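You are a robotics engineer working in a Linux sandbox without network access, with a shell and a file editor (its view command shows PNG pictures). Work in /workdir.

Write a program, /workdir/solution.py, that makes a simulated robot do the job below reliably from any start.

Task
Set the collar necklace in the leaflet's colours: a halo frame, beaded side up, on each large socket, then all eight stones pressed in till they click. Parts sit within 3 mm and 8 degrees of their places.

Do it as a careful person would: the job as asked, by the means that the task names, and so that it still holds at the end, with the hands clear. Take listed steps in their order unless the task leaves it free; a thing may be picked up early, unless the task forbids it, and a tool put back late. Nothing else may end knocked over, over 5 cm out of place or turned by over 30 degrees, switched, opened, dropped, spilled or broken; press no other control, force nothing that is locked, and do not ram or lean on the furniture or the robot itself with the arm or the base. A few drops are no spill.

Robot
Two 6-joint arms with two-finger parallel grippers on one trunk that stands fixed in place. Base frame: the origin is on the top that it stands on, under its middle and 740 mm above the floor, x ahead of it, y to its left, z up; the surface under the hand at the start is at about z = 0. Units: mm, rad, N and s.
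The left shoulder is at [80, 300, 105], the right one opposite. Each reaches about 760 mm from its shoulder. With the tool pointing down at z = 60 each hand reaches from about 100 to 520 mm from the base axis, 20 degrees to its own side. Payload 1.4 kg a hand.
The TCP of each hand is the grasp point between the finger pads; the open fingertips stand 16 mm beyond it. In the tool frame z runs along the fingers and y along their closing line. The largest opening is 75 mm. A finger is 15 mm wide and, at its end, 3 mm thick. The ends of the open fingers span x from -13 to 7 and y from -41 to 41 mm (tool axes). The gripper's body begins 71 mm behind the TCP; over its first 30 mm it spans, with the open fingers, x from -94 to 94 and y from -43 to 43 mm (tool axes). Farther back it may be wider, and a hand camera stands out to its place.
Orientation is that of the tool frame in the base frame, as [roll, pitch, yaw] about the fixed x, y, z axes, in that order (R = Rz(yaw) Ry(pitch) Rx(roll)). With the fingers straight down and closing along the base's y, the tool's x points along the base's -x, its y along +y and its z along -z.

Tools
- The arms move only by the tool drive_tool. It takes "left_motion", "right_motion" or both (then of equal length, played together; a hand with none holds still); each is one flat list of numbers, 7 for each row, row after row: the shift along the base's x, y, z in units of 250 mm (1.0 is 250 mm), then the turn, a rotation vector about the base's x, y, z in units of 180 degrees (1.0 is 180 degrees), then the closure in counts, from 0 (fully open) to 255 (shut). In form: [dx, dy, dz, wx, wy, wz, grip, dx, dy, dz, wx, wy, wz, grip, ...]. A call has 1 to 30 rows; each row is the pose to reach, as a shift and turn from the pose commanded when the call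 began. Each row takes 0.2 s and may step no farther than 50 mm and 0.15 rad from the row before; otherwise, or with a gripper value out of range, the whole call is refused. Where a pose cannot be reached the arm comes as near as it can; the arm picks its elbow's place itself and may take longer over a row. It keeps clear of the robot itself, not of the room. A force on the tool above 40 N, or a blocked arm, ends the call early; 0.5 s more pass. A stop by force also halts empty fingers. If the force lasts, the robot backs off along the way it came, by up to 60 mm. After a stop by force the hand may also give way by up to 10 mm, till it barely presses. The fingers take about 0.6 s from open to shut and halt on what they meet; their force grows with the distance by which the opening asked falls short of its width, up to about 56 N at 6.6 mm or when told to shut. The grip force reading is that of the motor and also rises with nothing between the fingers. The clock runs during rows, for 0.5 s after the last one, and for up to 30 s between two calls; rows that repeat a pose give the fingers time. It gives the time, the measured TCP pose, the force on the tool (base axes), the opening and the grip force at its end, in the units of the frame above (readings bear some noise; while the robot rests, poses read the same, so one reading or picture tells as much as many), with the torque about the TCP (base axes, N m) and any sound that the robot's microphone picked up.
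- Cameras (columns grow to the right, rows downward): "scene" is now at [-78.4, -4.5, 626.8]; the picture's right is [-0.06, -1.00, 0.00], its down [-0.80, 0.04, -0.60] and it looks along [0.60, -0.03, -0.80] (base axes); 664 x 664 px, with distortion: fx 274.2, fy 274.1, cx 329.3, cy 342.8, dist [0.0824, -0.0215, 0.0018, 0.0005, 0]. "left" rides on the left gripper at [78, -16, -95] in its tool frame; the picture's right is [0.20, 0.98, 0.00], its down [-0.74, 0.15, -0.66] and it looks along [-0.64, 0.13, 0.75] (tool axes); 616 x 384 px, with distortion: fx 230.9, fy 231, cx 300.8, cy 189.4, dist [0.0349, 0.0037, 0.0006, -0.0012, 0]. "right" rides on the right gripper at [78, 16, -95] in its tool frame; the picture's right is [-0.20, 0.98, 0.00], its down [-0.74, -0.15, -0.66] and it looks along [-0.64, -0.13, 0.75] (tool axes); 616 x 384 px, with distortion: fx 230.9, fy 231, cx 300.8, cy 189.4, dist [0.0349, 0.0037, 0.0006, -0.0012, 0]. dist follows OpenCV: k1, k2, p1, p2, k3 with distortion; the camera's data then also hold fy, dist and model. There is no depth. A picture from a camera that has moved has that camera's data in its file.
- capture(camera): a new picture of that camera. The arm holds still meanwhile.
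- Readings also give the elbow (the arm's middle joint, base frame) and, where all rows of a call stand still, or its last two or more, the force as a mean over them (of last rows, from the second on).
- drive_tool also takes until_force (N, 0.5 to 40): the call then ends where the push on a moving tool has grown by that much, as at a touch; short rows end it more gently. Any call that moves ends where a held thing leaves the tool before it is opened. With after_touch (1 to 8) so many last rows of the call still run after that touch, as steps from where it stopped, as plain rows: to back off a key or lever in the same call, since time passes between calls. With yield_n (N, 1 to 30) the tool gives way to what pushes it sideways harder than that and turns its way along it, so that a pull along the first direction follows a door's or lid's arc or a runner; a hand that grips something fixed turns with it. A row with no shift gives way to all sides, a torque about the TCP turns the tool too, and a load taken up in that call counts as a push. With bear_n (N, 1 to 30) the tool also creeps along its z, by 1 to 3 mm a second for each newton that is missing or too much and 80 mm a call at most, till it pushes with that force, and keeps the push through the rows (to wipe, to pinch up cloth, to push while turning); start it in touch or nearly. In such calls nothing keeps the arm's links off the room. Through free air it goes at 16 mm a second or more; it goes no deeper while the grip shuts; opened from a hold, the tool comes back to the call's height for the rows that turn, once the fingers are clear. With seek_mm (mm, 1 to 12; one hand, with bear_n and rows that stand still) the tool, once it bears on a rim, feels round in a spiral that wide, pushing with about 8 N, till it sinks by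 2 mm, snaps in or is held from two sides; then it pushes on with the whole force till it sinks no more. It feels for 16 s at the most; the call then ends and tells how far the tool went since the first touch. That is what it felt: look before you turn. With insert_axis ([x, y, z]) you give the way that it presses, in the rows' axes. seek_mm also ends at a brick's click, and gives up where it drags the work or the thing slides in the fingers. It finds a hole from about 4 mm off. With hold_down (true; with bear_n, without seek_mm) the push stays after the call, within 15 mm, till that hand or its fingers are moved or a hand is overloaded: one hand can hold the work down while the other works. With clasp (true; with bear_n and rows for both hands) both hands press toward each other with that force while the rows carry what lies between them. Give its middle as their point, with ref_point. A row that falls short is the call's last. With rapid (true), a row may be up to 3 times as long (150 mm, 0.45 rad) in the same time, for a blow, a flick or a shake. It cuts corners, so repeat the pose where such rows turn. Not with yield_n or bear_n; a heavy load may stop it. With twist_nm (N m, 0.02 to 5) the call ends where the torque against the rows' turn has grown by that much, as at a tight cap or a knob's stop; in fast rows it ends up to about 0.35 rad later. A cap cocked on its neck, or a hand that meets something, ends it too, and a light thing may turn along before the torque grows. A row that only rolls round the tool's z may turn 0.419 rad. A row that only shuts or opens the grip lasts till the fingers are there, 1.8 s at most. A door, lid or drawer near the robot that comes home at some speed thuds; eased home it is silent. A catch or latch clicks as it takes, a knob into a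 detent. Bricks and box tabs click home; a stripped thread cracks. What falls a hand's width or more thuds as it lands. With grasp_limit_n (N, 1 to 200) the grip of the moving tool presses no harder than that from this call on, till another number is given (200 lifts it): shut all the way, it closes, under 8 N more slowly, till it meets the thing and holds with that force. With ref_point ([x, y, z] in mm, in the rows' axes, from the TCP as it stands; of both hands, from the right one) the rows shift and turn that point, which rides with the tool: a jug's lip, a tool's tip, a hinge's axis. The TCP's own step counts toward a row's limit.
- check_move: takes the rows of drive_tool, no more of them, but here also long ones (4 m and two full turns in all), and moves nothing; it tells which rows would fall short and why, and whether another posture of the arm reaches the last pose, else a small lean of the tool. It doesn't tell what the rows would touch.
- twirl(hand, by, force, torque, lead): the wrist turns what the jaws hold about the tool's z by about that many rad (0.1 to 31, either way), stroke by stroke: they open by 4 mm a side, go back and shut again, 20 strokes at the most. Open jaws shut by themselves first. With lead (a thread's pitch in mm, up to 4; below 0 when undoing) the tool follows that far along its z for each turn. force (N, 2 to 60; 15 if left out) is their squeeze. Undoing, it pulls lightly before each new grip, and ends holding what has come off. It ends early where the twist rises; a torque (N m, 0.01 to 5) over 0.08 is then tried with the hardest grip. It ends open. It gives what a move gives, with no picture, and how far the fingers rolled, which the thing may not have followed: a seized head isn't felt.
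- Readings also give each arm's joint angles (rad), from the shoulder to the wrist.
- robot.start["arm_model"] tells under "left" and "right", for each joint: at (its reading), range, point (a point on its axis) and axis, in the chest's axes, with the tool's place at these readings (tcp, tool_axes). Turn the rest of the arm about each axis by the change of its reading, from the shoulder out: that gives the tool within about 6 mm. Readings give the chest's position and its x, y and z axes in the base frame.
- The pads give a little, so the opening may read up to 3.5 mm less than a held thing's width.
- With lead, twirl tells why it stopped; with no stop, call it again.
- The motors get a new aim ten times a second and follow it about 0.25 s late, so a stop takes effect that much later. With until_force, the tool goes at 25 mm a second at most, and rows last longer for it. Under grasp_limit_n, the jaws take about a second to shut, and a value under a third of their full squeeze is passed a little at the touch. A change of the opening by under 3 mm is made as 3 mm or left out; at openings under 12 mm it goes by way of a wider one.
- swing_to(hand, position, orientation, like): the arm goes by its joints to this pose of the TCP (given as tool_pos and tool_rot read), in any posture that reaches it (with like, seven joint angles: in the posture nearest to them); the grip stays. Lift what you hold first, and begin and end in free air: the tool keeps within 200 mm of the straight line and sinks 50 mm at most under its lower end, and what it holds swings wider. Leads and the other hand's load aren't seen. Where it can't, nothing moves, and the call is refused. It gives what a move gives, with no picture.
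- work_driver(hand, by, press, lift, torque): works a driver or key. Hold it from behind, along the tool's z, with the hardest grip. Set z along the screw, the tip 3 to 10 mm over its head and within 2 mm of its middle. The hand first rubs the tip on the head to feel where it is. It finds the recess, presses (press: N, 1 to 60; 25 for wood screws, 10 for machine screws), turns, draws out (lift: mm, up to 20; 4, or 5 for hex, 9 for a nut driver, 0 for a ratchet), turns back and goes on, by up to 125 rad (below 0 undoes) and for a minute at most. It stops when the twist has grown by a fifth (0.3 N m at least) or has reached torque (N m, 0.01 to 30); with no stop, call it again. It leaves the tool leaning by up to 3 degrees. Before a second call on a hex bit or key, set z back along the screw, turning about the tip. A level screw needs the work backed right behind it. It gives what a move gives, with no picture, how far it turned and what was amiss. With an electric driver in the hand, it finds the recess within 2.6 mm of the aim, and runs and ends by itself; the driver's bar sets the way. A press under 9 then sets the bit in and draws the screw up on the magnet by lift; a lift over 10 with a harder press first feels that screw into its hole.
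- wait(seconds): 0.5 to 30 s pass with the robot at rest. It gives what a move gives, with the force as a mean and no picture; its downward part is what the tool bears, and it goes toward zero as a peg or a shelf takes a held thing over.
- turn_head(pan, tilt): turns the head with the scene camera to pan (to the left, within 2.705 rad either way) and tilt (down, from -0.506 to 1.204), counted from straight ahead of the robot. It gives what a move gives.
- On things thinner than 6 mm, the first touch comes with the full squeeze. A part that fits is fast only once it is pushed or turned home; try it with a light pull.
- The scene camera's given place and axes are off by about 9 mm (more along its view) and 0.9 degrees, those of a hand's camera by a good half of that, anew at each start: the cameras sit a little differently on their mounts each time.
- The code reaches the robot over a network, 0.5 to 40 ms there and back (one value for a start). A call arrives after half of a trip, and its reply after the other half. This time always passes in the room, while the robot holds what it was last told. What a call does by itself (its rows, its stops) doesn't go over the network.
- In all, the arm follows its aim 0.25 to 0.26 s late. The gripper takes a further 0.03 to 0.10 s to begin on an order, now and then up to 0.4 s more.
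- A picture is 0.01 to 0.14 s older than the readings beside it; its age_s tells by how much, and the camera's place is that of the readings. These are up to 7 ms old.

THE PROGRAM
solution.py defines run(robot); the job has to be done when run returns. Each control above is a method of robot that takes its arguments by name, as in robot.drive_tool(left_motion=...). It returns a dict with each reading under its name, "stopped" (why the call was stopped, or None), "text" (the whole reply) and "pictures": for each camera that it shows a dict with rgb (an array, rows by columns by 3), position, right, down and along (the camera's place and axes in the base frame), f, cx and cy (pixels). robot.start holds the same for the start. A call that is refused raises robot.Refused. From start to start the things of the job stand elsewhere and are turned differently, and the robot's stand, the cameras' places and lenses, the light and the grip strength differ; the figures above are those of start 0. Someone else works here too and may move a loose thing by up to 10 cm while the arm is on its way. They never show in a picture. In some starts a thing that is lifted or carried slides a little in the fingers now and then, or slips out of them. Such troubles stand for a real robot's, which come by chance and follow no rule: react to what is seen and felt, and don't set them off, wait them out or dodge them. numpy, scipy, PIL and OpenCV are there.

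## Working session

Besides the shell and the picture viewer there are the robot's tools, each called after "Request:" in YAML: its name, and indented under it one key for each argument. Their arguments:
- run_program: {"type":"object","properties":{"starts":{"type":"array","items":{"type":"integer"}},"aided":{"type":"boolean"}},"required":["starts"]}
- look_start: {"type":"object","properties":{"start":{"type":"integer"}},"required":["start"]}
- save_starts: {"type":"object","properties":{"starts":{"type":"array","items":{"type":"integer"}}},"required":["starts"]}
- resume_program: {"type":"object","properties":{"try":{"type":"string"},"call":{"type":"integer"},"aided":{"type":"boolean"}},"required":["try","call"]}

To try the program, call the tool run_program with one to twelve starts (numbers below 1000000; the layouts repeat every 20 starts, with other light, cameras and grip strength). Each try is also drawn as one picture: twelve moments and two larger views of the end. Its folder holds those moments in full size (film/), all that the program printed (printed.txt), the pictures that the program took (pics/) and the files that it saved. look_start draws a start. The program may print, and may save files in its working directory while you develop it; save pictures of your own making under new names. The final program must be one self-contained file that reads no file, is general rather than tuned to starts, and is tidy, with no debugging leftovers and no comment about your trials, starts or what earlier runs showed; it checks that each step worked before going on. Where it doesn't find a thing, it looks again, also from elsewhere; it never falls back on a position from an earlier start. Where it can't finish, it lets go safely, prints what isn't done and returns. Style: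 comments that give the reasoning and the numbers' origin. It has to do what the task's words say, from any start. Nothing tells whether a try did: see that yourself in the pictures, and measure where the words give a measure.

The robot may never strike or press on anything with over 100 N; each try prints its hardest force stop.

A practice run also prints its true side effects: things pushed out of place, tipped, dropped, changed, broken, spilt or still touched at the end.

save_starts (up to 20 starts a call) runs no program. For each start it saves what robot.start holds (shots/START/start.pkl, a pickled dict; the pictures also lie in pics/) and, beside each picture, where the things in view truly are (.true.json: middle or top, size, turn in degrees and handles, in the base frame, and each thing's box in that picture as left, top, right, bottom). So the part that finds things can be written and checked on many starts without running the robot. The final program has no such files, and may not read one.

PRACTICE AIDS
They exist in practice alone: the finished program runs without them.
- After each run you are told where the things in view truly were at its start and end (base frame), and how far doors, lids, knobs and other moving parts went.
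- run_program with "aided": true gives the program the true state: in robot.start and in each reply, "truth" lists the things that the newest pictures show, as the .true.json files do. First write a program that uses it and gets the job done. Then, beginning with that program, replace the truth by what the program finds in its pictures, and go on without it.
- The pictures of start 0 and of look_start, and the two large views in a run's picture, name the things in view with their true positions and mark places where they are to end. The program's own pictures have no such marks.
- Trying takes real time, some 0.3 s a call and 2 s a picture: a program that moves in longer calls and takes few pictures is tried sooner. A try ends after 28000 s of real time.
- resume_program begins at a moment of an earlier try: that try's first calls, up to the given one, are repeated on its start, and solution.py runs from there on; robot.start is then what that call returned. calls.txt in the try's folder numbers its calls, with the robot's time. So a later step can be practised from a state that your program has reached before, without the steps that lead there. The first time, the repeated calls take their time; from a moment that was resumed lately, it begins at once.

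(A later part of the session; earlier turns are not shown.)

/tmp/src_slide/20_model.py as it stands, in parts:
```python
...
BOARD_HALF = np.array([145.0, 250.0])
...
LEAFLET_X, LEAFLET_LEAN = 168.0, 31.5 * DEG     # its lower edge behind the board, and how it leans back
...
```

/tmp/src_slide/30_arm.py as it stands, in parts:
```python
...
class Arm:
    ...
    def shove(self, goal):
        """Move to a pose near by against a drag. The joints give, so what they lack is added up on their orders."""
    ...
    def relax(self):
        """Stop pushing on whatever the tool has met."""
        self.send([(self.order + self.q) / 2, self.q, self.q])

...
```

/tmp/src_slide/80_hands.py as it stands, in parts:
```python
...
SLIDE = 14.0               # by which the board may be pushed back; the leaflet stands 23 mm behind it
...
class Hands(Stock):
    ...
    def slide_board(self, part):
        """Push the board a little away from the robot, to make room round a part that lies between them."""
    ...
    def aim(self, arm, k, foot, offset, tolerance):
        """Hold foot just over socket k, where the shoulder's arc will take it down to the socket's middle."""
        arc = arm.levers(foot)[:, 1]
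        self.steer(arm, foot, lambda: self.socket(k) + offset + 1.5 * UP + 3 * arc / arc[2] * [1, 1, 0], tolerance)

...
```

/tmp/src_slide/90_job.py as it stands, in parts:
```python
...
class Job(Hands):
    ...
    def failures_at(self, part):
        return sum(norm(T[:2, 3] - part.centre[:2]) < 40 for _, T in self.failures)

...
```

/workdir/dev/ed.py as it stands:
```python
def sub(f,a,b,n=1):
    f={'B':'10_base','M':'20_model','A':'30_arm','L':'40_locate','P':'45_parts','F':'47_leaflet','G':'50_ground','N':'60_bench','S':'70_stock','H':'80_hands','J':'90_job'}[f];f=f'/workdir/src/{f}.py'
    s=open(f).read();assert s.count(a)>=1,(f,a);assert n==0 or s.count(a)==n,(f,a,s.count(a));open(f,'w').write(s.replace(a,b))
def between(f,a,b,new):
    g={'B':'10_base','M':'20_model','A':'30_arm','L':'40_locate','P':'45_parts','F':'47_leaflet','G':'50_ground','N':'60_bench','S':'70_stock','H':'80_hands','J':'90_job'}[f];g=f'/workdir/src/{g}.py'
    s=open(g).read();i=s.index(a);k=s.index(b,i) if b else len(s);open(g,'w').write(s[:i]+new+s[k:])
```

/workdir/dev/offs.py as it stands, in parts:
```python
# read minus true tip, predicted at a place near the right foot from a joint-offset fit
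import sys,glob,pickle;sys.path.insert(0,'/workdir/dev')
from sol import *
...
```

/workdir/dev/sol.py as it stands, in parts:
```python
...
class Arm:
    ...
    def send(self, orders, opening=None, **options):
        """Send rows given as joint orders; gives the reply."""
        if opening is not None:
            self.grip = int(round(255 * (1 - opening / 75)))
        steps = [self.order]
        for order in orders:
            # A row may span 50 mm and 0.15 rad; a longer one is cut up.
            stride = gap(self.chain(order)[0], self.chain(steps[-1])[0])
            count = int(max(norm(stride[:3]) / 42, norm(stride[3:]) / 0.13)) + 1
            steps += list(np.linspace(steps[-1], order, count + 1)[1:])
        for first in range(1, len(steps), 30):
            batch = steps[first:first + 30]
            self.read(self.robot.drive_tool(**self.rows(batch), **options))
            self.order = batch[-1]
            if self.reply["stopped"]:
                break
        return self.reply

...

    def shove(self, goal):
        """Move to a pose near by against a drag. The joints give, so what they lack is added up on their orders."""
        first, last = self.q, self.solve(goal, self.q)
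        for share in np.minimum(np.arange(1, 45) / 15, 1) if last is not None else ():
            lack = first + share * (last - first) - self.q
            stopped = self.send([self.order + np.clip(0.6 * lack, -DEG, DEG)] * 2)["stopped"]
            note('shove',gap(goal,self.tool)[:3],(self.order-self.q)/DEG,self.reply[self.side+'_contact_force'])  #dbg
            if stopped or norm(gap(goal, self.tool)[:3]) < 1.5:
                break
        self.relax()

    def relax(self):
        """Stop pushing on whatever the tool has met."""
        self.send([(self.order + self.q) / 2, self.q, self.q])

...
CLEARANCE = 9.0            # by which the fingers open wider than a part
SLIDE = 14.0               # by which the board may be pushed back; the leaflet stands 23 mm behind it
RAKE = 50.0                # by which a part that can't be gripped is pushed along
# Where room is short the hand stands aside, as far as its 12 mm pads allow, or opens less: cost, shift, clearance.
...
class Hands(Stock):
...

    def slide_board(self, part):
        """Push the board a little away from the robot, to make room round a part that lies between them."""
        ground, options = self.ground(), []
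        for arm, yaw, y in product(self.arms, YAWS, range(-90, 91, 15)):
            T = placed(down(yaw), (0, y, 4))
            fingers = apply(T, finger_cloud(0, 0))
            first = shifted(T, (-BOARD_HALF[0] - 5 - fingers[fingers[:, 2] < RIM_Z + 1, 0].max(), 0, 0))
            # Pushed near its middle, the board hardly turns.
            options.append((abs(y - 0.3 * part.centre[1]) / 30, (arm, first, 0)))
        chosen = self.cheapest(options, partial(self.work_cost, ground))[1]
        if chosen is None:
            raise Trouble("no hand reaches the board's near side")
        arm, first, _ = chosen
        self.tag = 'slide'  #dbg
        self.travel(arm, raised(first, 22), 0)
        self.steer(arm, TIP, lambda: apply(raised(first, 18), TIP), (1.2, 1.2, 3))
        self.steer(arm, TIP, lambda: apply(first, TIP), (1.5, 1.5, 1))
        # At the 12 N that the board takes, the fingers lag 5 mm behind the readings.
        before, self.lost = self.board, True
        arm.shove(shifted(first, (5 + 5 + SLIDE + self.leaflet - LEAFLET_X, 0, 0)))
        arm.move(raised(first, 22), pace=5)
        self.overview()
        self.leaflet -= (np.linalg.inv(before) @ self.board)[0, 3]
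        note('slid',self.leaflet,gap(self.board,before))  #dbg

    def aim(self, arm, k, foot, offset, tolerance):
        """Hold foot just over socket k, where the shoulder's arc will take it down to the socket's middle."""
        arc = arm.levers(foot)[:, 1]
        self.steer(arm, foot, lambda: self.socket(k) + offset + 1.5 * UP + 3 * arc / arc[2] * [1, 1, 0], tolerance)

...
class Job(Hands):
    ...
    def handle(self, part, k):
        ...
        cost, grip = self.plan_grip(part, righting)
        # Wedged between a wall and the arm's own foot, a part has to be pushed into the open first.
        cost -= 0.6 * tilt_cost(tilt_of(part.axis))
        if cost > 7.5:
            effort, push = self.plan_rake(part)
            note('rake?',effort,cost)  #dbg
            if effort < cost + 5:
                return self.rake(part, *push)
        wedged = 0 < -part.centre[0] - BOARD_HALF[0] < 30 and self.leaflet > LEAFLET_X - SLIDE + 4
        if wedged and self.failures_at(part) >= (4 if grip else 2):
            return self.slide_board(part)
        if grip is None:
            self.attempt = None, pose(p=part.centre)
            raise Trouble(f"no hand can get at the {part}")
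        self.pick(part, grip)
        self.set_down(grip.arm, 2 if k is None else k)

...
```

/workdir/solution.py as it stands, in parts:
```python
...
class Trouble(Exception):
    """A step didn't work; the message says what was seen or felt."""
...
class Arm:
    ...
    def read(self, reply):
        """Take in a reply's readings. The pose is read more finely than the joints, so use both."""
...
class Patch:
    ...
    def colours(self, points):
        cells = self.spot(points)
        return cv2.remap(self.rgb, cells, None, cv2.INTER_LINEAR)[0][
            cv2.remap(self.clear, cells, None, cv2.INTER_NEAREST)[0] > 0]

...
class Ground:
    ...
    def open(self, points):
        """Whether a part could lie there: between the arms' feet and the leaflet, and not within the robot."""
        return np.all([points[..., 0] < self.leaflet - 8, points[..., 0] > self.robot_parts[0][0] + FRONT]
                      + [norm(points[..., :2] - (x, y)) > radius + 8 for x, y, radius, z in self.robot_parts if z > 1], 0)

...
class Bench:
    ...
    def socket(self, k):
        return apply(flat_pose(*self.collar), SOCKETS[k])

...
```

```bash
cd /workdir && python3 - <<'E'
import sys;sys.path.insert(0,'/workdir/dev')
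from ed import *
sub('A','''            self.order = batch[-1]
            if self.reply["stopped"]:
                break
''','''            # A stop by force or by a blocked arm makes the measured pose the commanded one.
            self.order = self.q.copy() if "now the measured" in str(self.reply["stopped"]) else batch[-1]
            if self.reply["stopped"]:
                break
''')
between('A','    def shove(self, goal):','    def relax(self):','')
between('H','    def slide_board(self, part):','    def aim(self, arm','')
sub('H','''SLIDE = 14.0               # by which the board may be pushed back; the leaflet stands 23 mm behind it
''','')
sub('J','''        wedged = 0 < -part.centre[0] - BOARD_HALF[0] < 30 and self.leaflet > LEAFLET_X - SLIDE + 4
        if wedged and self.failures_at(part) >= (4 if grip else 2):
            return self.slide_board(part)
''','')
E
cat dev/ed.py; grep -n "def relax\|def aim\|shove\|SLIDE" src/*.py; cat src/40_locate.py src/47_leaflet.py
```

```text
def sub(f,a,b,n=1):
    f={'B':'10_base','M':'20_model','A':'30_arm','L':'40_locate','P':'45_parts','F':'47_leaflet','G':'50_ground','N':'60_bench','S':'70_stock','H':'80_hands','J':'90_job'}[f];f=f'/workdir/src/{f}.py'
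    s=open(f).read();assert s.count(a)>=1,(f,a);assert n==0 or s.count(a)==n,(f,a,s.count(a));open(f,'w').write(s.replace(a,b))
def between(f,a,b,new):
    g={'B':'10_base','M':'20_model','A':'30_arm','L':'40_locate','P':'45_parts','F':'47_leaflet','G':'50_ground','N':'60_bench','S':'70_stock','H':'80_hands','J':'90_job'}[f];g=f'/workdir/src/{g}.py'
    s=open(g).read();i=s.index(a);k=s.index(b,i) if b else len(s);open(g,'w').write(s[:i]+new+s[k:])
src/30_arm.py:316:    def relax(self):
src/80_hands.py:276:    def aim(self, arm, k, foot, offset, tolerance):

# ------------------------------------------------- finding board and collar

def best_match(image, valid, shape, xs, ys, half, yaws, border=0):
    """Place and yaw at which shape(points), a pattern of plus and minus, fits a plan best.

    The pattern spans half to every side; its middle keeps border cells from the plan's ends.
    """
    pitch = xs[1] - xs[0]
    count = int(half / pitch)
    span = np.arange(-count, count + 1) * pitch
    grid = np.stack(np.broadcast_arrays(span[:, None], span[None], 0.0), -1)
    best = (-np.inf,)
    for yaw in yaws:
        pattern = shape(grid @ rot(yaw * UP)).astype(np.float32)
        score = cv2.filter2D((image * valid).astype(np.float32), -1, pattern / np.abs(pattern).sum(),
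                             borderType=cv2.BORDER_CONSTANT)
        score = score[border:len(xs) - border, border:len(ys) - border]
        i, j = np.unravel_index(score.argmax(), score.shape)
        best = max(best, (score[i, j], xs[i + border], ys[j + border], yaw))
    return np.array(best[1:]), best[0]


def contrast(level, valid, width):
    """The logarithm of level over its mean round about, which takes out light and shade."""
    level, valid = np.log(level + 12), valid.astype(np.float32)
    mean = cv2.GaussianBlur(level * valid, (0, 0), width) / (cv2.GaussianBlur(valid, (0, 0), width) + 1e-3)
    return np.clip(level - mean, -0.5, 0.5)


def match_collar(view, middle, within, yaws):
    xs, ys = (c + np.arange(-within - 135, within + 135, 1.5) for c in middle[:2])
    colours, valid = view.plan(xs, ys, PLATE_Z)

    def shape(points):
        plate = on_collar(points)
        border = on_collar(points, 7) & ~plate
        edge = plate & ~on_collar(points, -7)
        return edge / edge.sum() - border / border.sum()

    return best_match(contrast(colours[..., 0], valid, 8), valid, shape, xs, ys, 138, yaws, border=90)


def match_board(view):
    """The board's place in the base frame: a blue oblong that its table frames in warm colours."""
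    xs, ys = np.arange(-50, 800, 4.0), np.arange(-750, 750, 4.0)
    colours, valid = view.plan(xs, ys, RIM_Z)
    blue = (colours[..., 2] - colours[..., 0]) / (colours[..., 2] + colours[..., 0] + 20)

    def shape(points):
        beyond = (np.abs(points[..., :2]) - BOARD_HALF).max(-1)
        return (np.abs(beyond) < 24) * -np.sign(beyond)

    return best_match(np.clip(blue, -0.15, 0.15), valid, shape, xs, ys, 320, np.arange(-30, 31, 2) * DEG)


def track(view, carrier, covariance, collar, collar_doubt, reaches, start=None):
    """Fit a view's pose and the collar's place to the edges of board and collar.

    carrier is the pose that the camera rides on and covariance that pose's; collar is (x, y, yaw)
    with its doubt. Gives both anew, the carrier's covariance, and for the board and the collar
    how many edge points fit and how many should have been seen.
    """
    mount = np.linalg.inv(carrier) @ view.T
    information = np.zeros((9, 9))
    information[:6, :6], information[6:, 6:] = np.linalg.inv(covariance), np.diag(np.power(collar_doubt, -2.0))
    T, place = start or (carrier, collar)
    for reach in reaches:
        view.T = T @ mount
        lying = flat_pose(*place)
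        loose = apply(lying, COLLAR_EDGE[0]), COLLAR_EDGE[1] @ lying[:3, :3].T
        points, tangents, channels = joined([(*loose, np.tile(RED, (len(loose[0]), 1))),
                                             BOARD_MARKS, board_sides(view.eye)])
        of_collar = np.arange(len(points)) < len(loose[0])
        offset, slope, step = view.edges(points, tangents, channels, reach)
        shown = view.sees(points)
        for centre, radius in view.hidden:
            shown &= norm(np.cross(unit(points - view.eye), centre - view.eye)) > radius
        slope = slope * shown[:, None]
        rows = np.c_[-twist_rows(points, slope, T[:3, 3]),
                     twist_rows(points, slope, lying[:3, 3])[:, [0, 1, 5]] * of_collar[:, None]]
        twist, total, rest = robust_step(rows, offset, information, np.r_[gap(carrier, T), collar - place], reach)
        T, place = nudge(T, twist), place + twist[6:]
    view.T = T @ mount
    fits = shown & (step > 0) & (np.abs(rest) < 0.6)
    counts = [((fits & group).sum(), (shown & group).sum()) for group in (~of_collar, of_collar)]
    return T, place, np.linalg.inv(total)[:6, :6], counts


def find_board(picture):
    """From a scene picture: the board's pose in the base frame, the view in the board's frame, the collar."""
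    view = View(picture)
    told = view.T
    view.T = np.linalg.inv(flat_pose(*match_board(view)[0])) @ told
    collar, _ = match_collar(view, COLLAR_ON_BOARD, 110, np.arange(-30, 31, 5) * DEG)
    covariance = np.diag(np.r_[15, 15, 15, [1.5 * DEG] * 3] ** 2)
    _, collar, _, counts = track(view, view.T, covariance, collar, (5, 5, 3 * DEG), (5, 4, 3, 2, 1.5))
    if min(fit / max(shown, 1) for fit, shown in counts) < 0.55:
        return None
    view.placed = True
    # The camera is better placed by the board than by its own data; those only say where the
    # board lies on the level table: the yaw, and the spot under the camera.
    turn = told[:3, :3] @ view.T[:3, :3].T
    yaw = np.arctan2(turn[1, 0] - turn[0, 1], turn[0, 0] + turn[1, 1])
    return flat_pose(*(told[:3, 3] - rot(yaw * UP) @ view.eye)[:2], yaw), view, collar


def locate(arm, view, collar, collar_doubt):
    """Place a hand's view by the board and the collar, and teach the arm what was learnt.

    Gives the collar's place, or None where the collar doesn't show as it should.
    """
    carrier, covariance = arm.tool, arm.doubt()
    rough = arm.untaught
    start, reaches = None, (5, 3, 2, 1.5)
    if rough:
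        # Too far off for edges: shift the arm till the collar lies where it is known to lie.
        found, _ = match_collar(view, collar, 50, collar[2] + np.arange(-9, 10, 3) * DEG)
        start = flat_pose(*collar) @ np.linalg.inv(flat_pose(*found)) @ carrier, collar
        reaches = (12, 10, 8, 6, 4, 3, 2, 1.5)
    T, place, after, counts = track(view, carrier, covariance, collar, collar_doubt, reaches, start)
    (board_fit, board_shown), (collar_fit, collar_shown) = counts
    if not rough and collar_shown > 60 and collar_fit < 0.45 * collar_shown:
        # The collar is loose and may have been moved: search for it afresh.
        view.T = carrier @ arm.mount
        found, _ = match_collar(view, collar, 110, collar[2] + np.arange(-60, 61, 4) * DEG)
        again = track(view, carrier, covariance, found, (4, 4, 4 * DEG), (8, 5, 3, 2, 1.5))
        note('collar search',collar_fit,collar_shown,found,again[3])  #dbg
        if again[3][1][0] > max(1.3 * collar_fit, 50):
            T, place, after, counts = again
            (board_fit, board_shown), (collar_fit, collar_shown) = counts
    view.placed = board_fit + collar_fit > max(0.35 * (board_shown + collar_shown), 100 if rough else 20)
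    event('locate',side=arm.side,gap=gap(T,carrier),counts=counts,place=place,placed=view.placed,T=T)  #dbg
    if view.placed:
        arm.learn(T, after)
    view.T = arm.tool @ arm.mount
    return place if view.placed and collar_fit > max(40, 0.4 * collar_shown) else None



# ------------------------------------------------------- reading the leaflet

LEAFLET = pose(rot([0, LEAFLET_LEAN - np.pi / 2, 0]), (LEAFLET_X, 0, 0))     # its x runs up the page
PANEL = np.array([70.0, -135.0, 0.0])       # the last panel, "from above", is at the lower right


def read_leaflet(view):
    """How badly each colour fits each of the five frames and the eight stones; None if they don't show."""
    pitch = 0.75
    xs, ys = (c + np.arange(-110, 110, pitch) for c in PANEL[:2])
    page = np.stack(np.broadcast_arrays(xs[:, None], ys[None], 0.0), -1)
    uv = view.project(apply(LEAFLET, page))
    rgb, valid = view.sample(uv), view.sample(uv, view.clear, cv2.INTER_NEAREST) > 0
    ink = -contrast(rgb[..., 1], valid, 14)

    def match(scale):
        def shape(points):
            plate = on_collar(points / scale)
            border = on_collar(points / scale, 9) & ~plate
            return plate / plate.sum() - border / border.sum()

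        return (*best_match(ink, valid, shape, xs, ys, 140 * scale, [0.0], border=60), scale)

    place, fit, scale = max(map(match, np.arange(0.48, 0.63, 0.01)), key=lambda m: m[1])

    def hue(points):
        points = apply(LEAFLET @ flat_pose(*place), points * [scale, scale, 0])
        if view.sees(points).mean() < 0.8:
            return np.full(2, np.nan)
        return chroma(np.median(view.sample(view.project(points)), 0))

    def circles(centre, radii):
        return centre + np.concatenate([r * heading(np.arange(20) * np.pi / 10) for r in radii])

    # The grey band beside each socket gives the light's colour there; the paper may be blown out.
    light = np.array([hue(-(NECK_R + 4) * heading(a + np.r_[-16:-9, 10:17] * DEG)) for a in np.r_[LARGE_AT, MINI_AT]])
    domes = [hue(circles(socket, (1, 2.5) if k >= 5 else (2, 5))) for k, socket in enumerate(SOCKETS)] - light
    rings = [hue(circles(socket, (12, 13, 14))) for socket in SOCKETS[:5]] - light[:5]
    # Blur gives a ring a tenth of its stone's colour. Apart from that, the printed gold lacks
    # 13 to 35 % of blue and the black under 9 %. The printed stones are 30 % paler than the parts.
    lack = (0.1 * domes[:5] - rings)[:, 1]
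    note('leaflet',place,fit,scale,domes.ravel(),lack)  #dbg
    if fit < 0.12 or np.isnan(domes).any() or np.isnan(rings).any():
        return None
    sizes = [[name for name in STONES if STONES[name] is LARGE]] * 5 + [["red", "white"]] * 3
    return ([{"gold": 2 * (0.1 - value), "black": 2 * (value - 0.1)} for value in lack]
            + [{name: norm(dome - 0.7 * np.array(PALETTE[name])) for name in names} for dome, names in zip(domes, sizes)])
```

```bash
cd /workdir && cat src/45_parts.py; cat dev/build.py
```

```text
# ------------------------------------------------------- measuring the parts

@dataclass(frozen=True)
class Shape:
    """A round part. Its origin is the middle of its rim's top face."""
    name: str
    radius: float
    rim: float            # height of the rim that the fingers take
    inner: float          # radius of a stone's dome or a frame's hole
    dome: float           # height over the origin
    foot: float           # depth under the origin: a stone's stud, a frame's underside
    stud: float           # the stud's radius
    rests: tuple          # tilts (degrees) of its axis at which it lies still on level ground

    def hull(self):
        rings = [(self.radius, 0), (self.radius, -self.rim), (0.65 * self.radius, -self.rim),
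                 (self.stud, -self.foot), (0.6 * self.inner, 0.8 * self.dome), (0.2 * self.inner, self.dome)]
        return np.concatenate([r * heading(np.arange(12) * np.pi / 6) + z * UP for r, z in rings])


# A stone rests on its stud, on stud and rim, on its rim or on its dome.
FRAME = Shape("frame", 15.0, 2.4, 6.3, 0.0, 2.4, 0.0, (0,))
LARGE = Shape("large stone", 10.1, 4.7, 8.8, 4.2, 8.9, 2.1, (0, 24, 90, 171))
MINI = Shape("mini stone", 6.55, 4.7, 5.7, 2.9, 8.75, 1.4, (0, 35, 90, 171))

# The kit's colours as log(R / G) and log(B / G), which shade leaves alone.
PALETTE = {"teal": (-1.5, -0.05), "pink": (1.15, 0.7), "purple": (0.6, 1.3), "red": (1.5, 0.15),
           "white": (0.0, 0.0), "gold": (0.27, -1.0), "black": (0.0, 0.05)}
STONES = {"teal": LARGE, "pink": LARGE, "purple": LARGE, "red": MINI}


def chroma(rgb):
    level = np.log(np.maximum(rgb, 0) + 8)
    return level[..., [0, 2]] - level[..., 1:2]


def depth_of(rgb, colour):
    """How far rgb lies from grey towards that colour; under 0 once it is 34 degrees off that hue."""
    c, hue = chroma(rgb), unit(PALETTE[colour])
    return c @ hue - 1.5 * np.abs(c @ [-hue[1], hue[0]])


def likeness(rgb, colour, full=None):
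    """1 where rgb has that colour to 2/3 of its full depth, falling to 0 at a fifth of it."""
    return np.clip(depth_of(rgb, colour) / (full or norm(PALETTE[colour])) * 2.2 - 0.45, 0, 1)


@dataclass(eq=False)
class Part:
    shape: Shape
    colour: str           # None while a stone lies on its face
    centre: np.ndarray
    axis: np.ndarray
    score: float = 0.0

    def moved(self, T):
        return replace(self, centre=apply(T, self.centre), axis=T[:3, :3] @ self.axis)

    @property
    def middle(self):
        """The middle of the rim, where the fingers take it."""
        return self.centre - self.shape.rim / 2 * self.axis

    @property
    def foot(self):
        return self.centre - self.shape.foot * self.axis

    @property
    def across(self):
        return np.linalg.svd(self.axis[None])[2][1:]

    @property
    def hull(self):
        return self.centre + self.shape.hull() @ np.r_[self.across, [self.axis]]

    @property
    def top(self):
        return self.hull[:, 2].max()

    def rested(self, tilt, floor):
        """The part as it would rest on floor with that tilt."""
        axis = np.sin(tilt) * unit(self.axis * [1, 1, 0] + 1e-9) + np.cos(tilt) * UP
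        part = replace(self, centre=self.middle + self.shape.rim / 2 * axis, axis=axis)
        part.centre[2] += floor - part.hull[:, 2].min()
        return part

    def __str__(self):
        return f"{self.colour or 'overturned'} {self.shape.name}"


class Patch:
    """What a view shows round a point, squarely and in mm, ready to score outlines on."""
    HALF, PITCH = 24.0, 0.3

    def __init__(self, view, middle):
        self.eye, self.range = view.eye, norm(middle - view.eye)
        self.ahead = unit(middle - view.eye)
        side = unit(np.cross(self.ahead, view.T[:3, 1]))
        self.plane = np.array([side, np.cross(self.ahead, side)])
        span = np.arange(-self.HALF, self.HALF, self.PITCH)
        uv = view.project(middle + np.stack(np.meshgrid(span, span), -1) @ self.plane)
        self.rgb = np.maximum(view.sample(uv, how=cv2.INTER_CUBIC), 0)
        self.clear = view.sample(uv, view.clear, cv2.INTER_NEAREST).astype(np.float32)
        self.pixel = self.range / view.focal[0]          # mm
        self.maps = {}

    def soften(self, image, width):
        return cv2.GaussianBlur(image.astype(np.float32), (0, 0), max(width, 0.05) / self.PITCH)

    def tint(self, colour):
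        """The share of that colour in each pixel.

        Shade and sheen take up to half of a dome's colour, so it is judged by the deepest that the
        patch's middle shows. Blur mixes evenly, so the edge lies at half of the level next to it.
        """
        middle = self.rgb[55:-55, 55:-55]
        like = likeness(self.rgb, colour, max(np.percentile(depth_of(middle, colour), 75), 0.4 * norm(PALETTE[colour])))
        own = (self.rgb * like[..., None] ** 3).sum((0, 1)) / ((like ** 3).sum() + 1e-3)
        channel = own - own.mean()
        share = self.rgb @ channel - np.abs(self.rgb @ np.cross(channel, unit([1, 1, 1])))
        share = np.maximum(share / (channel @ channel + 100), 0)
        near = cv2.getStructuringElement(cv2.MORPH_ELLIPSE, (11, 11))
        share /= np.maximum(self.soften(cv2.dilate(share, near), 0.6), 0.35)
        return np.minimum(share, 1) * self.soften(cv2.dilate(like, np.ones((9, 9))), 0.3)

    def slopes(self, colour, blur):
        """The picture's gradient tensor, the gradient of its likeness to colour, and where it is clear."""
        if (colour, blur) not in self.maps:
            gx, gy = np.gradient(self.soften(np.log(self.rgb + 12), 0.4 * self.pixel),
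                                 self.PITCH / self.pixel, axis=(1, 0))
            tensor = np.stack([gx * gx, gx * gy, gy * gy], -1).mean(2)
            # Faint and glaring edges should count alike: 4 % a pixel gives half of the full score.
            peak = self.soften(cv2.dilate(tensor[..., 0] + tensor[..., 2], np.ones((7, 7))), 0.6)
            tensor = self.soften(tensor / (peak + 0.04 ** 2)[..., None], blur)
            width = np.hypot(blur, 0.6 * self.pixel)
            like = self.soften(self.tint(colour), np.hypot(blur, 0.3 * self.pixel)) if colour else 0 * self.clear
            fall = np.gradient(-2.5 * width * like, self.PITCH, axis=(1, 0))
            self.maps[colour, blur] = tensor, np.dstack([*fall, self.clear]).astype(np.float32)
        return self.maps[colour, blur]

    def shifts(self, doubt):
        """The two likeliest shifts that show in this picture, for a place with that doubt along each axis."""
        spread = self.plane * np.square(doubt)
        return np.linalg.solve(np.linalg.cholesky(spread @ self.plane.T), spread)

    def spot(self, points):
        """The patch's cells that show points."""
        sight = points - self.eye
        where = sight @ self.plane.T * self.range / (sight @ self.ahead)[..., None]
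        return ((where + self.HALF) / self.PITCH).astype(np.float32).reshape(1, -1, 2)

    def colours(self, points):
        cells = self.spot(points)
        return cv2.remap(self.rgb, cells, None, cv2.INTER_LINEAR)[0][
            cv2.remap(self.clear, cells, None, cv2.INTER_NEAREST)[0] > 0]

    def blotch(self, point):
        """How much darker than its surroundings the darkest place within 2 mm of point is."""
        level = np.log(self.rgb.mean(2) + 12)
        dark = self.soften(level, 1.2) - self.soften(level, 0.35 * self.pixel)
        dark = cv2.dilate(dark * self.clear, cv2.getStructuringElement(cv2.MORPH_ELLIPSE, (13, 13)))
        return cv2.remap(dark, self.spot(point), None, cv2.INTER_LINEAR)[0, 0]

    def outline(self, shape, coloured, centres, axes, count=20):
        """For many poses at once: the part's rings as points, normals and visible lengths.

        The rings are the dome's (or hole's) edge, the rim's upper and lower edge, and the stud.
        Each shows as an ellipse, drawn with y along the part's axis.
        """
        sight = centres - self.eye
        scale = self.range / (sight @ self.ahead)
        cos = -(axes * unit(sight)).sum(1)[:, None]
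        sin, flat = np.sqrt(np.maximum(1 - cos ** 2, 0)), np.abs(cos)
        ey = unit((axes + cos * unit(sight)) @ self.plane.T + 1e-6)
        ex = ey[:, ::-1] * [1, -1]
        angle = (np.arange(count) + 0.5) * 2 * np.pi / count
        c, s = np.cos(angle), np.sin(angle)
        above, upper = cos > 0, s > 0
        bulge = np.hypot(shape.inner * cos, shape.dome * sin)
        rings = [(shape.inner, np.where(upper, bulge, shape.inner * flat), 0),
                 (shape.radius, shape.radius * flat, 0),
                 (shape.radius, shape.radius * flat, -shape.rim * sin),
                 (shape.stud, shape.stud, (1.5 - shape.foot) * sin)]
        x, y, nx, ny = (np.stack(np.broadcast_arrays(*column, cos), 1)[:, :-1] for column in
                        zip(*[(a * c, b * s + shift, b * c, a * s + 1e-6) for a, b, shift in rings]))
        length = np.hypot(nx, ny)

        def within(k, a, b, shift):
            return (x[:, k] / a) ** 2 + ((y[:, k] - shift) / np.maximum(b, 1e-3)) ** 2 < 1

        # A white dome's edge runs into its bezel's, so it counts only where it stands out.
        # The rim mirrors the ground, so its far edge is faint, and it counts only clear of the near one.
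        far = 0.7 * np.minimum(np.abs(ny[:, 1]) / length[:, 1] * shape.rim * sin / (2.5 * self.pixel), 1)
        seen = [above & (coloured or shape is FRAME) | upper & ~within(0, *rings[1]),
                np.where(above, ~(upper & within(1, shape.inner, bulge, 0)), upper * far),
                np.where(above, ~upper * far, 1),
                ~above | ~upper & ~within(3, *rings[2])]
        ex, ey = ex[:, None, None], ey[:, None, None]
        points = (sight @ self.plane.T)[:, None, None] + x[..., None] * ex + y[..., None] * ey
        normals = (nx[..., None] * ex + ny[..., None] * ey) / length[..., None]
        weights = length * np.stack(np.broadcast_arrays(*seen), 1) / (count * shape.radius)
        return points * scale[:, None, None, None], normals, weights

    def score(self, shape, colour, centres, axes, blur=0.0):
        """How well the edges bear out each pose: about 0.7 for each clear ring, under 0 for none."""
        points, normals, weights = self.outline(shape, bool(colour), centres, axes)
        grid = ((points + self.HALF) / self.PITCH).astype(np.float32).reshape(len(centres), -1, 2)
        (xx, xy, yy), (gx, gy, clear) = (
            np.moveaxis(cv2.remap(image, grid, None, cv2.INTER_LINEAR).reshape(*weights.shape, 3), -1, 0)
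            for image in self.slopes(colour, blur))
        nx, ny = np.moveaxis(normals, -1, 0)
        edge = xx * nx * nx + 2 * xy * nx * ny + yy * ny * ny - 0.15
        edge[:, 3] = 2 * ((xx + yy)[:, 3] - 0.2)      # a stud glints in all directions
        if colour:
            edge[:, 0] = 2 * ((gx * nx + gy * ny)[:, 0] - 0.25)
        return (edge * weights * clear).sum((1, 2))


def fit_part(part, patches, shifts, turns=(), ground=None, rounds=12):
    """Refine a part's pose on the patches by drawing ever closer samples round the best ones.

    shifts (mm) and turns (rotation vectors) are the ways in which the pose may be off, each as long
    as its doubt. Given the ground, the part has to rest on it.
    """
    rng = np.random.default_rng(0)
    colour = part.colour if part.colour in STONES else None
    weights = np.array([patch.pixel for patch in patches]) ** -1.0
    weights /= weights.sum()
    ways = np.array([(*shift, 0, 0, 0) for shift in shifts] + [(0, 0, 0, *turn) for turn in turns])
    mean, root = np.zeros(len(ways)), np.eye(len(ways))
    hull = part.hull - part.centre

    def judge(samples, blur):
        twists = samples @ ways
        turned = Rotation.from_rotvec(twists[:, 3:]).as_matrix()
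        axes = turned @ part.axis
        # Turn about the part's middle, whose place the pictures tell best.
        centres = part.centre + twists[:, :3] + (axes - part.axis) * part.shape.rim / 3
        score = sum(w * patch.score(part.shape, colour, centres, axes, blur) for w, patch in zip(weights, patches))
        if ground:
            points = centres[:, None] + hull @ turned.transpose(0, 2, 1)
            sunk = (ground.support(points) - points[..., 2]).max(1)
            afloat = (points[..., 2] - ground.height(points, 1)).min(1)
            score -= 0.06 * np.clip(np.maximum(sunk, afloat) - 0.5, 0, 3)
        return score, centres, axes

    for _ in range(rounds):
        draws = rng.normal(size=(12 * len(ways), len(ways))) @ root.T
        samples = mean + np.r_[draws, -draws]
        blur = 0.9 if norm((root.T @ ways[:, :3]).ravel()) > 2.2 else 0.0
        score = judge(samples, blur)[0] - 0.003 * (samples ** 2).sum(1)
        best = samples[np.argsort(-score)[:3 * len(ways) + 1]]
        # The spread is taken about the old mean, so that it stays wide while the mean still moves.
        root = np.linalg.cholesky(0.7 * (best - mean).T @ (best - mean) / len(best) + 0.1 * root @ root.T)
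        mean = best[:2 * len(ways)].mean(0)
    score, centres, axes = judge(mean[None], 0.0)
    return Part(part.shape, part.colour, centres[0], axes[0], score[0])


def ring_points(part, radii, z=0.0):
    circle = heading(np.arange(24) * np.pi / 12)[:, :2] @ part.across
    return np.concatenate([part.centre + z * part.axis + r * circle for r in radii])


def best_views(views, point, count=4):
    """The nearest views that show point and a good part of its surroundings."""
    around = point + np.r_[[np.zeros(3)], 7 * heading(np.arange(6.0))]
    shown = [v for v in views if v.placed and v.sees(around).sum() >= 6]
    shown.sort(key=lambda v: norm(v.eye - point))
    return [v for v in shown[:count] if norm(v.eye - point) < 1.8 * norm(shown[0].eye - point)]


def on_post(part):
    return part.shape is FRAME and norm(POSTS - part.centre[:2]).min() < 3


def recognise_frame(views, point, ground):
    """The frame near point, if there is one. Gold and black both lack the blue of all that they lie on."""
    views = best_views(views, point)
    if not views:
        return None
    patches = [Patch(v, point) for v in views]
    frame = fit_part(Part(FRAME, "black", point, UP), patches, np.diag([2, 2, 1.5]), 0.15 * LEVEL, ground)
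    # What a level frame rests on tells its height better than the pictures.
    floor = POST_SEAT if on_post(frame) else ground.support(frame.hull).max()
    if on_post(frame) or tilt_of(frame.axis) < 9 * DEG and abs(frame.foot[2] - floor) < 1.8:
        frame = fit_part(frame.rested(0, floor), patches, LEVEL, rounds=7)
    ring, outside = ([p.colours(ring_points(frame, radii)) for p in patches] for radii in ((9, 11, 13), (18, 19)))
    pairs = [(a, b) for a, b in zip(ring, outside) if min(len(a), len(b)) > 20]
    if not pairs:
        return None
    lack = np.median([np.log((np.median(b[:, 2]) + 8) / (np.median(a[:, 2]) + 8)) for a, b in pairs])
    hue = np.median([np.median(chroma(a), 0) for a, _ in pairs], 0)
    frame.colour = min(("gold", "black"), key=lambda name: norm(hue - PALETTE[name]))
    note('frame?',frame.centre,frame.score,lack,hue)  #dbg
    return frame if frame.score > 0.12 and lack > 0.15 and norm(hue - PALETTE[frame.colour]) < 0.6 else None


def recognise_stone(views, point, ground):
    """The stone that explains the pictures near point best, in any attitude; its score tells how well."""
    views = best_views(views, point)
    if not views:
        return None
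    patches = [Patch(v, point) for v in views]
    disc = point + np.concatenate([r * heading(np.arange(12) * np.pi / 6) for r in (1.5, 3, 4.5, 6)])
    pixels = np.concatenate([p.colours(disc) for p in patches])
    shares = {name: likeness(pixels, name).mean() for name in STONES}
    colour = max(shares, key=shares.get)
    kinds = [(STONES[colour], colour)] if shares[colour] > 0.12 else [(MINI, "white"), (LARGE, None)]

    def checked(stone):
        """Lower the score for what outlines don't tell.

        Dome and back look much alike. But a white dome is smooth (blotches under 5 %), whereas a
        back has no colour, and its stud makes a blotch of 10 % and more.
        """
        faults = []
        for patch in patches:
            if patch.ahead @ stone.axis < -0.5 and stone.colour == "white":
                faults.append(3 * (patch.blotch(stone.centre + 1.5 * stone.axis) - 0.05))
            elif patch.ahead @ stone.axis > 0.6:
                back = patch.colours(ring_points(stone, (3.5, 4.5), -stone.shape.rim))
                faults.append(max(8 * (0.09 - patch.blotch(stone.foot + 2.5 * stone.axis)),
                                  likeness(back, colour).sum() / max(len(back), 1)))
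        stone.score -= max(np.mean(faults or [0]), 0) + 0.3 * (stone.colour is None and stone.axis[2] > 0)
        return stone

    def best(stones, count=1):
        return sorted(stones, key=lambda stone: -stone.score)[:count]

    fits = []
    for shape, name in kinds:
        for tilt, count in ((0, 1), (45, 6), (95, 8), (180, 1))[0 if name else 2:]:
            axes = [rot(heading(a) * tilt * DEG) @ UP for a in np.arange(count) * 2 * np.pi / count]
            guesses = [Part(shape, name, point + 2 * axis, axis) for axis in axes]
            guesses = [fit_part(g, patches, 2.2 * np.eye(3), 0.3 * g.across, ground, 4) for g in guesses]
            fits += [checked(fit_part(g, patches, np.eye(3), 0.2 * g.across, ground, 9))
                     for g in best(guesses, 2 if name else 1)]
    # On level ground the way in which a stone can rest tells its height and tilt better than the pictures.
    rests = []
    for free in best(fits, 3):
        for floor in set(ground.support(free.middle + 1.5 * heading(np.arange(6.0)))):
            for tilt in free.shape.rests:
                if abs(tilt * DEG - tilt_of(free.axis)) < 25 * DEG:
                    stone = checked(fit_part(free.rested(tilt * DEG, floor), patches, LEVEL,
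                                             [(0.3 if tilt < 120 else 1.5) * UP], ground, 8))
                    hull = stone.hull
                    if tilt == 0 or (ground.height(hull, 1) < np.maximum(hull[:, 2] - 1, floor + 0.1)).all():
                        rests.append(replace(stone, score=stone.score * (1.1 if 0 < tilt < 60 else 1.25)))

    def likelihood(stone):
        """The score, less a fifth for a slight tilt with nothing to lean on."""
        hull = stone.hull
        free = (ground.height(hull, 2) <= np.maximum(hull[:, 2] - 2, ground.support(hull).min())).all()
        return stone.score * (0.8 if free and stone in fits and stone.axis[2] > 0.5 else 1)

    stone = max(fits + rests, key=likelihood)
    if stone.colour not in STONES:
        # A white dome and a stone's silver back are grey and light, unlike the mat, the table and the robot.
        body = np.concatenate([p.colours(ring_points(stone, (1, 2.5, 4), -1.0)) for p in patches])
        pale = ((norm(chroma(body)) < 0.3) & (body.mean(1) > 50)).sum() / max(len(body), 1)
        note('pale',pale,np.median(body,0))  #dbg
        stone.score -= max(0.7 - pale, 0)
    if stone.colour == "white" and stone.axis[2] < -0.3:
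        stone.colour = None
    return stone


def hints(views, ground, low, high):
    """Places between the corners low and high that may hold a frame or a stone, likeliest first.

    The views are laid over each other at the parts' heights. A frame shows as a ring without blue,
    a stone by its colour, by edges where the board and the collar have none, or as a small pale spot.
    """
    xs, ys = (np.arange(a - 20, b + 20, 1.5) for a, b in zip(low, high))
    grid = np.stack(np.broadcast_arrays(xs[:, None], ys[None], 0.0), -1)
    layers = np.array([3.0, 8.0, 12.0, 16.5, 20.5])
    total, weights = np.zeros((len(layers), *grid.shape[:2], 2)), np.zeros((len(layers), *grid.shape[:2], 1))
    known = ground.edges()
    for view in views:
        if not view.placed:
            continue
        level = np.log(view.rgb + 12)
        slope = np.array(np.gradient(cv2.GaussianBlur(level, (0, 0), 0.7), axis=(0, 1)))
        energy = (slope ** 2).sum(0).mean(2)
        energy /= energy + 0.05 ** 2
        plain = view.clear.copy()
        uv = np.round(view.project(known)).astype(int)
        uv = uv[((uv >= 0) & (uv < plain.shape[::-1])).all(1)]
        plain[uv[:, 1], uv[:, 0]] = 0
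        colour = np.max([likeness(view.rgb, name) for name in STONES], 0)
        marks = np.dstack([energy * cv2.erode(plain, np.ones((5, 5), np.uint8)) + colour,
                           level[..., 2], view.clear]).astype(np.float32)
        for k, z in enumerate(layers):
            seen = view.sample(view.project(grid + z * UP), marks)
            weight = (seen[..., 2:] > 0.99) * (150 / norm(grid + z * UP - view.eye))[..., None] ** 4
            total[k] += weight * seen[..., :2]
            weights[k] += weight
    fused, floor = total / (weights + 1e-9), ground.support(grid)
    radius = norm(np.mgrid[-14:15, -14:15].T) * 1.5
    bare = cv2.erode(np.isin(ground.height(grid), (0, BOARD_Z, RIM_Z)).astype(np.uint8), np.ones((5, 5)))

    def mean(image, inner, outer):
        kernel = (radius >= inner) & (radius < outer)
        return cv2.filter2D(image, -1, kernel / kernel.sum())

    def spots(blue, seen):
        """How much bluer than round about a place is, away from the collar and the board's white rings."""
        rest = cv2.morphologyEx(np.where(seen, blue, 9), cv2.MORPH_OPEN, (radius < 10).astype(np.uint8))
        return mean(np.clip(blue - rest, 0, 0.9) * seen * bare, 0, 5)

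    def peaks(responses, height, least):
        layer = np.abs(layers[:, None, None] - floor - height).argmin(0)
        response = np.take_along_axis(np.array(responses), layer[None], 0)[0] * ground.open(grid)
        cells = np.argwhere((response == cv2.dilate(response, np.ones((9, 9)))) & (response > least))
        found = [(response[i, j], np.array([xs[i], ys[j], floor[i, j] + height])) for i, j in cells]
        return sorted((pair for pair in found if (pair[1][:2] >= low).all() and (pair[1][:2] <= high).all()),
                      key=lambda pair: -pair[0])

    return (peaks([(mean(f[..., 1], 17, 21) - mean(f[..., 1], 8, 14)) * (cv2.erode(w[..., 0], np.ones((29, 29))) > 0)
                   for f, w in zip(fused, weights)], 2.5, 0.15),
            peaks([mean(f[..., 0], 0, 7.5) - 0.5 * mean(f[..., 0], 13, 18) + 0.7 * spots(f[..., 1], w[..., 0] > 0)
                   for f, w in zip(fused, weights)], 7.0, 0.06))
import sys,glob,re
src=''.join(open(f).read() for f in sorted(glob.glob('/workdir/src/*.py')))
mode=sys.argv[1] if len(sys.argv)>1 else 'dev'
if mode=='final':
    src=''.join(l for l in src.splitlines(True) if not l.rstrip().endswith('#dbg'))
    open('/workdir/solution.py','w').write(src.rstrip()+'\n')
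else:
    tail=open('/workdir/dev/tail.py').read()
    open('/workdir/dev/sol.py','w').write(src+tail)
    if mode!='lib': open('/workdir/solution.py','w').write(src+(open(mode).read() if mode!='dev' else '')+tail)
```

```bash
cd /workdir && cat > src/00_doc.py <<'E'
"""Set the collar necklace: five halo frames, then eight stones, in the leaflet's colours.

The arms' readings are centimetres and degrees off, while a stud has to meet its funnel within
about a millimetre. So all work is done by sight, in the frame of the board:

1. The head's camera finds the board and the collar on it.
2. Every picture of a hand's camera is placed by the edges of board and collar. That tells where
   the hand truly is, and teaches a model of the arm's errors.
3. The parts are found by fitting their outlines to several views, the pattern is read from the
   leaflet's last panel, and whatever lies in the way is set aside.
4. A part is gripped by its rim, measured between the fingers and let down on its socket. A frame
   has to sink round the socket; a stone has to sink into the funnel and is pressed till it clicks.
   A stone that lies tilted or overturned is first stood up on the mat, in several grips if need be.
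5. A step that fails raises Trouble. The program then empties the hand, looks for what is missing
   and plans anew. At the end it looks the sockets over and draws both hands back.

Lengths are in mm, angles in rad and forces in N.
"""
E
python3 dev/build.py dev && python3 -c "import ast;ast.parse(open('solution.py').read())"
```

```text
(no output)
```

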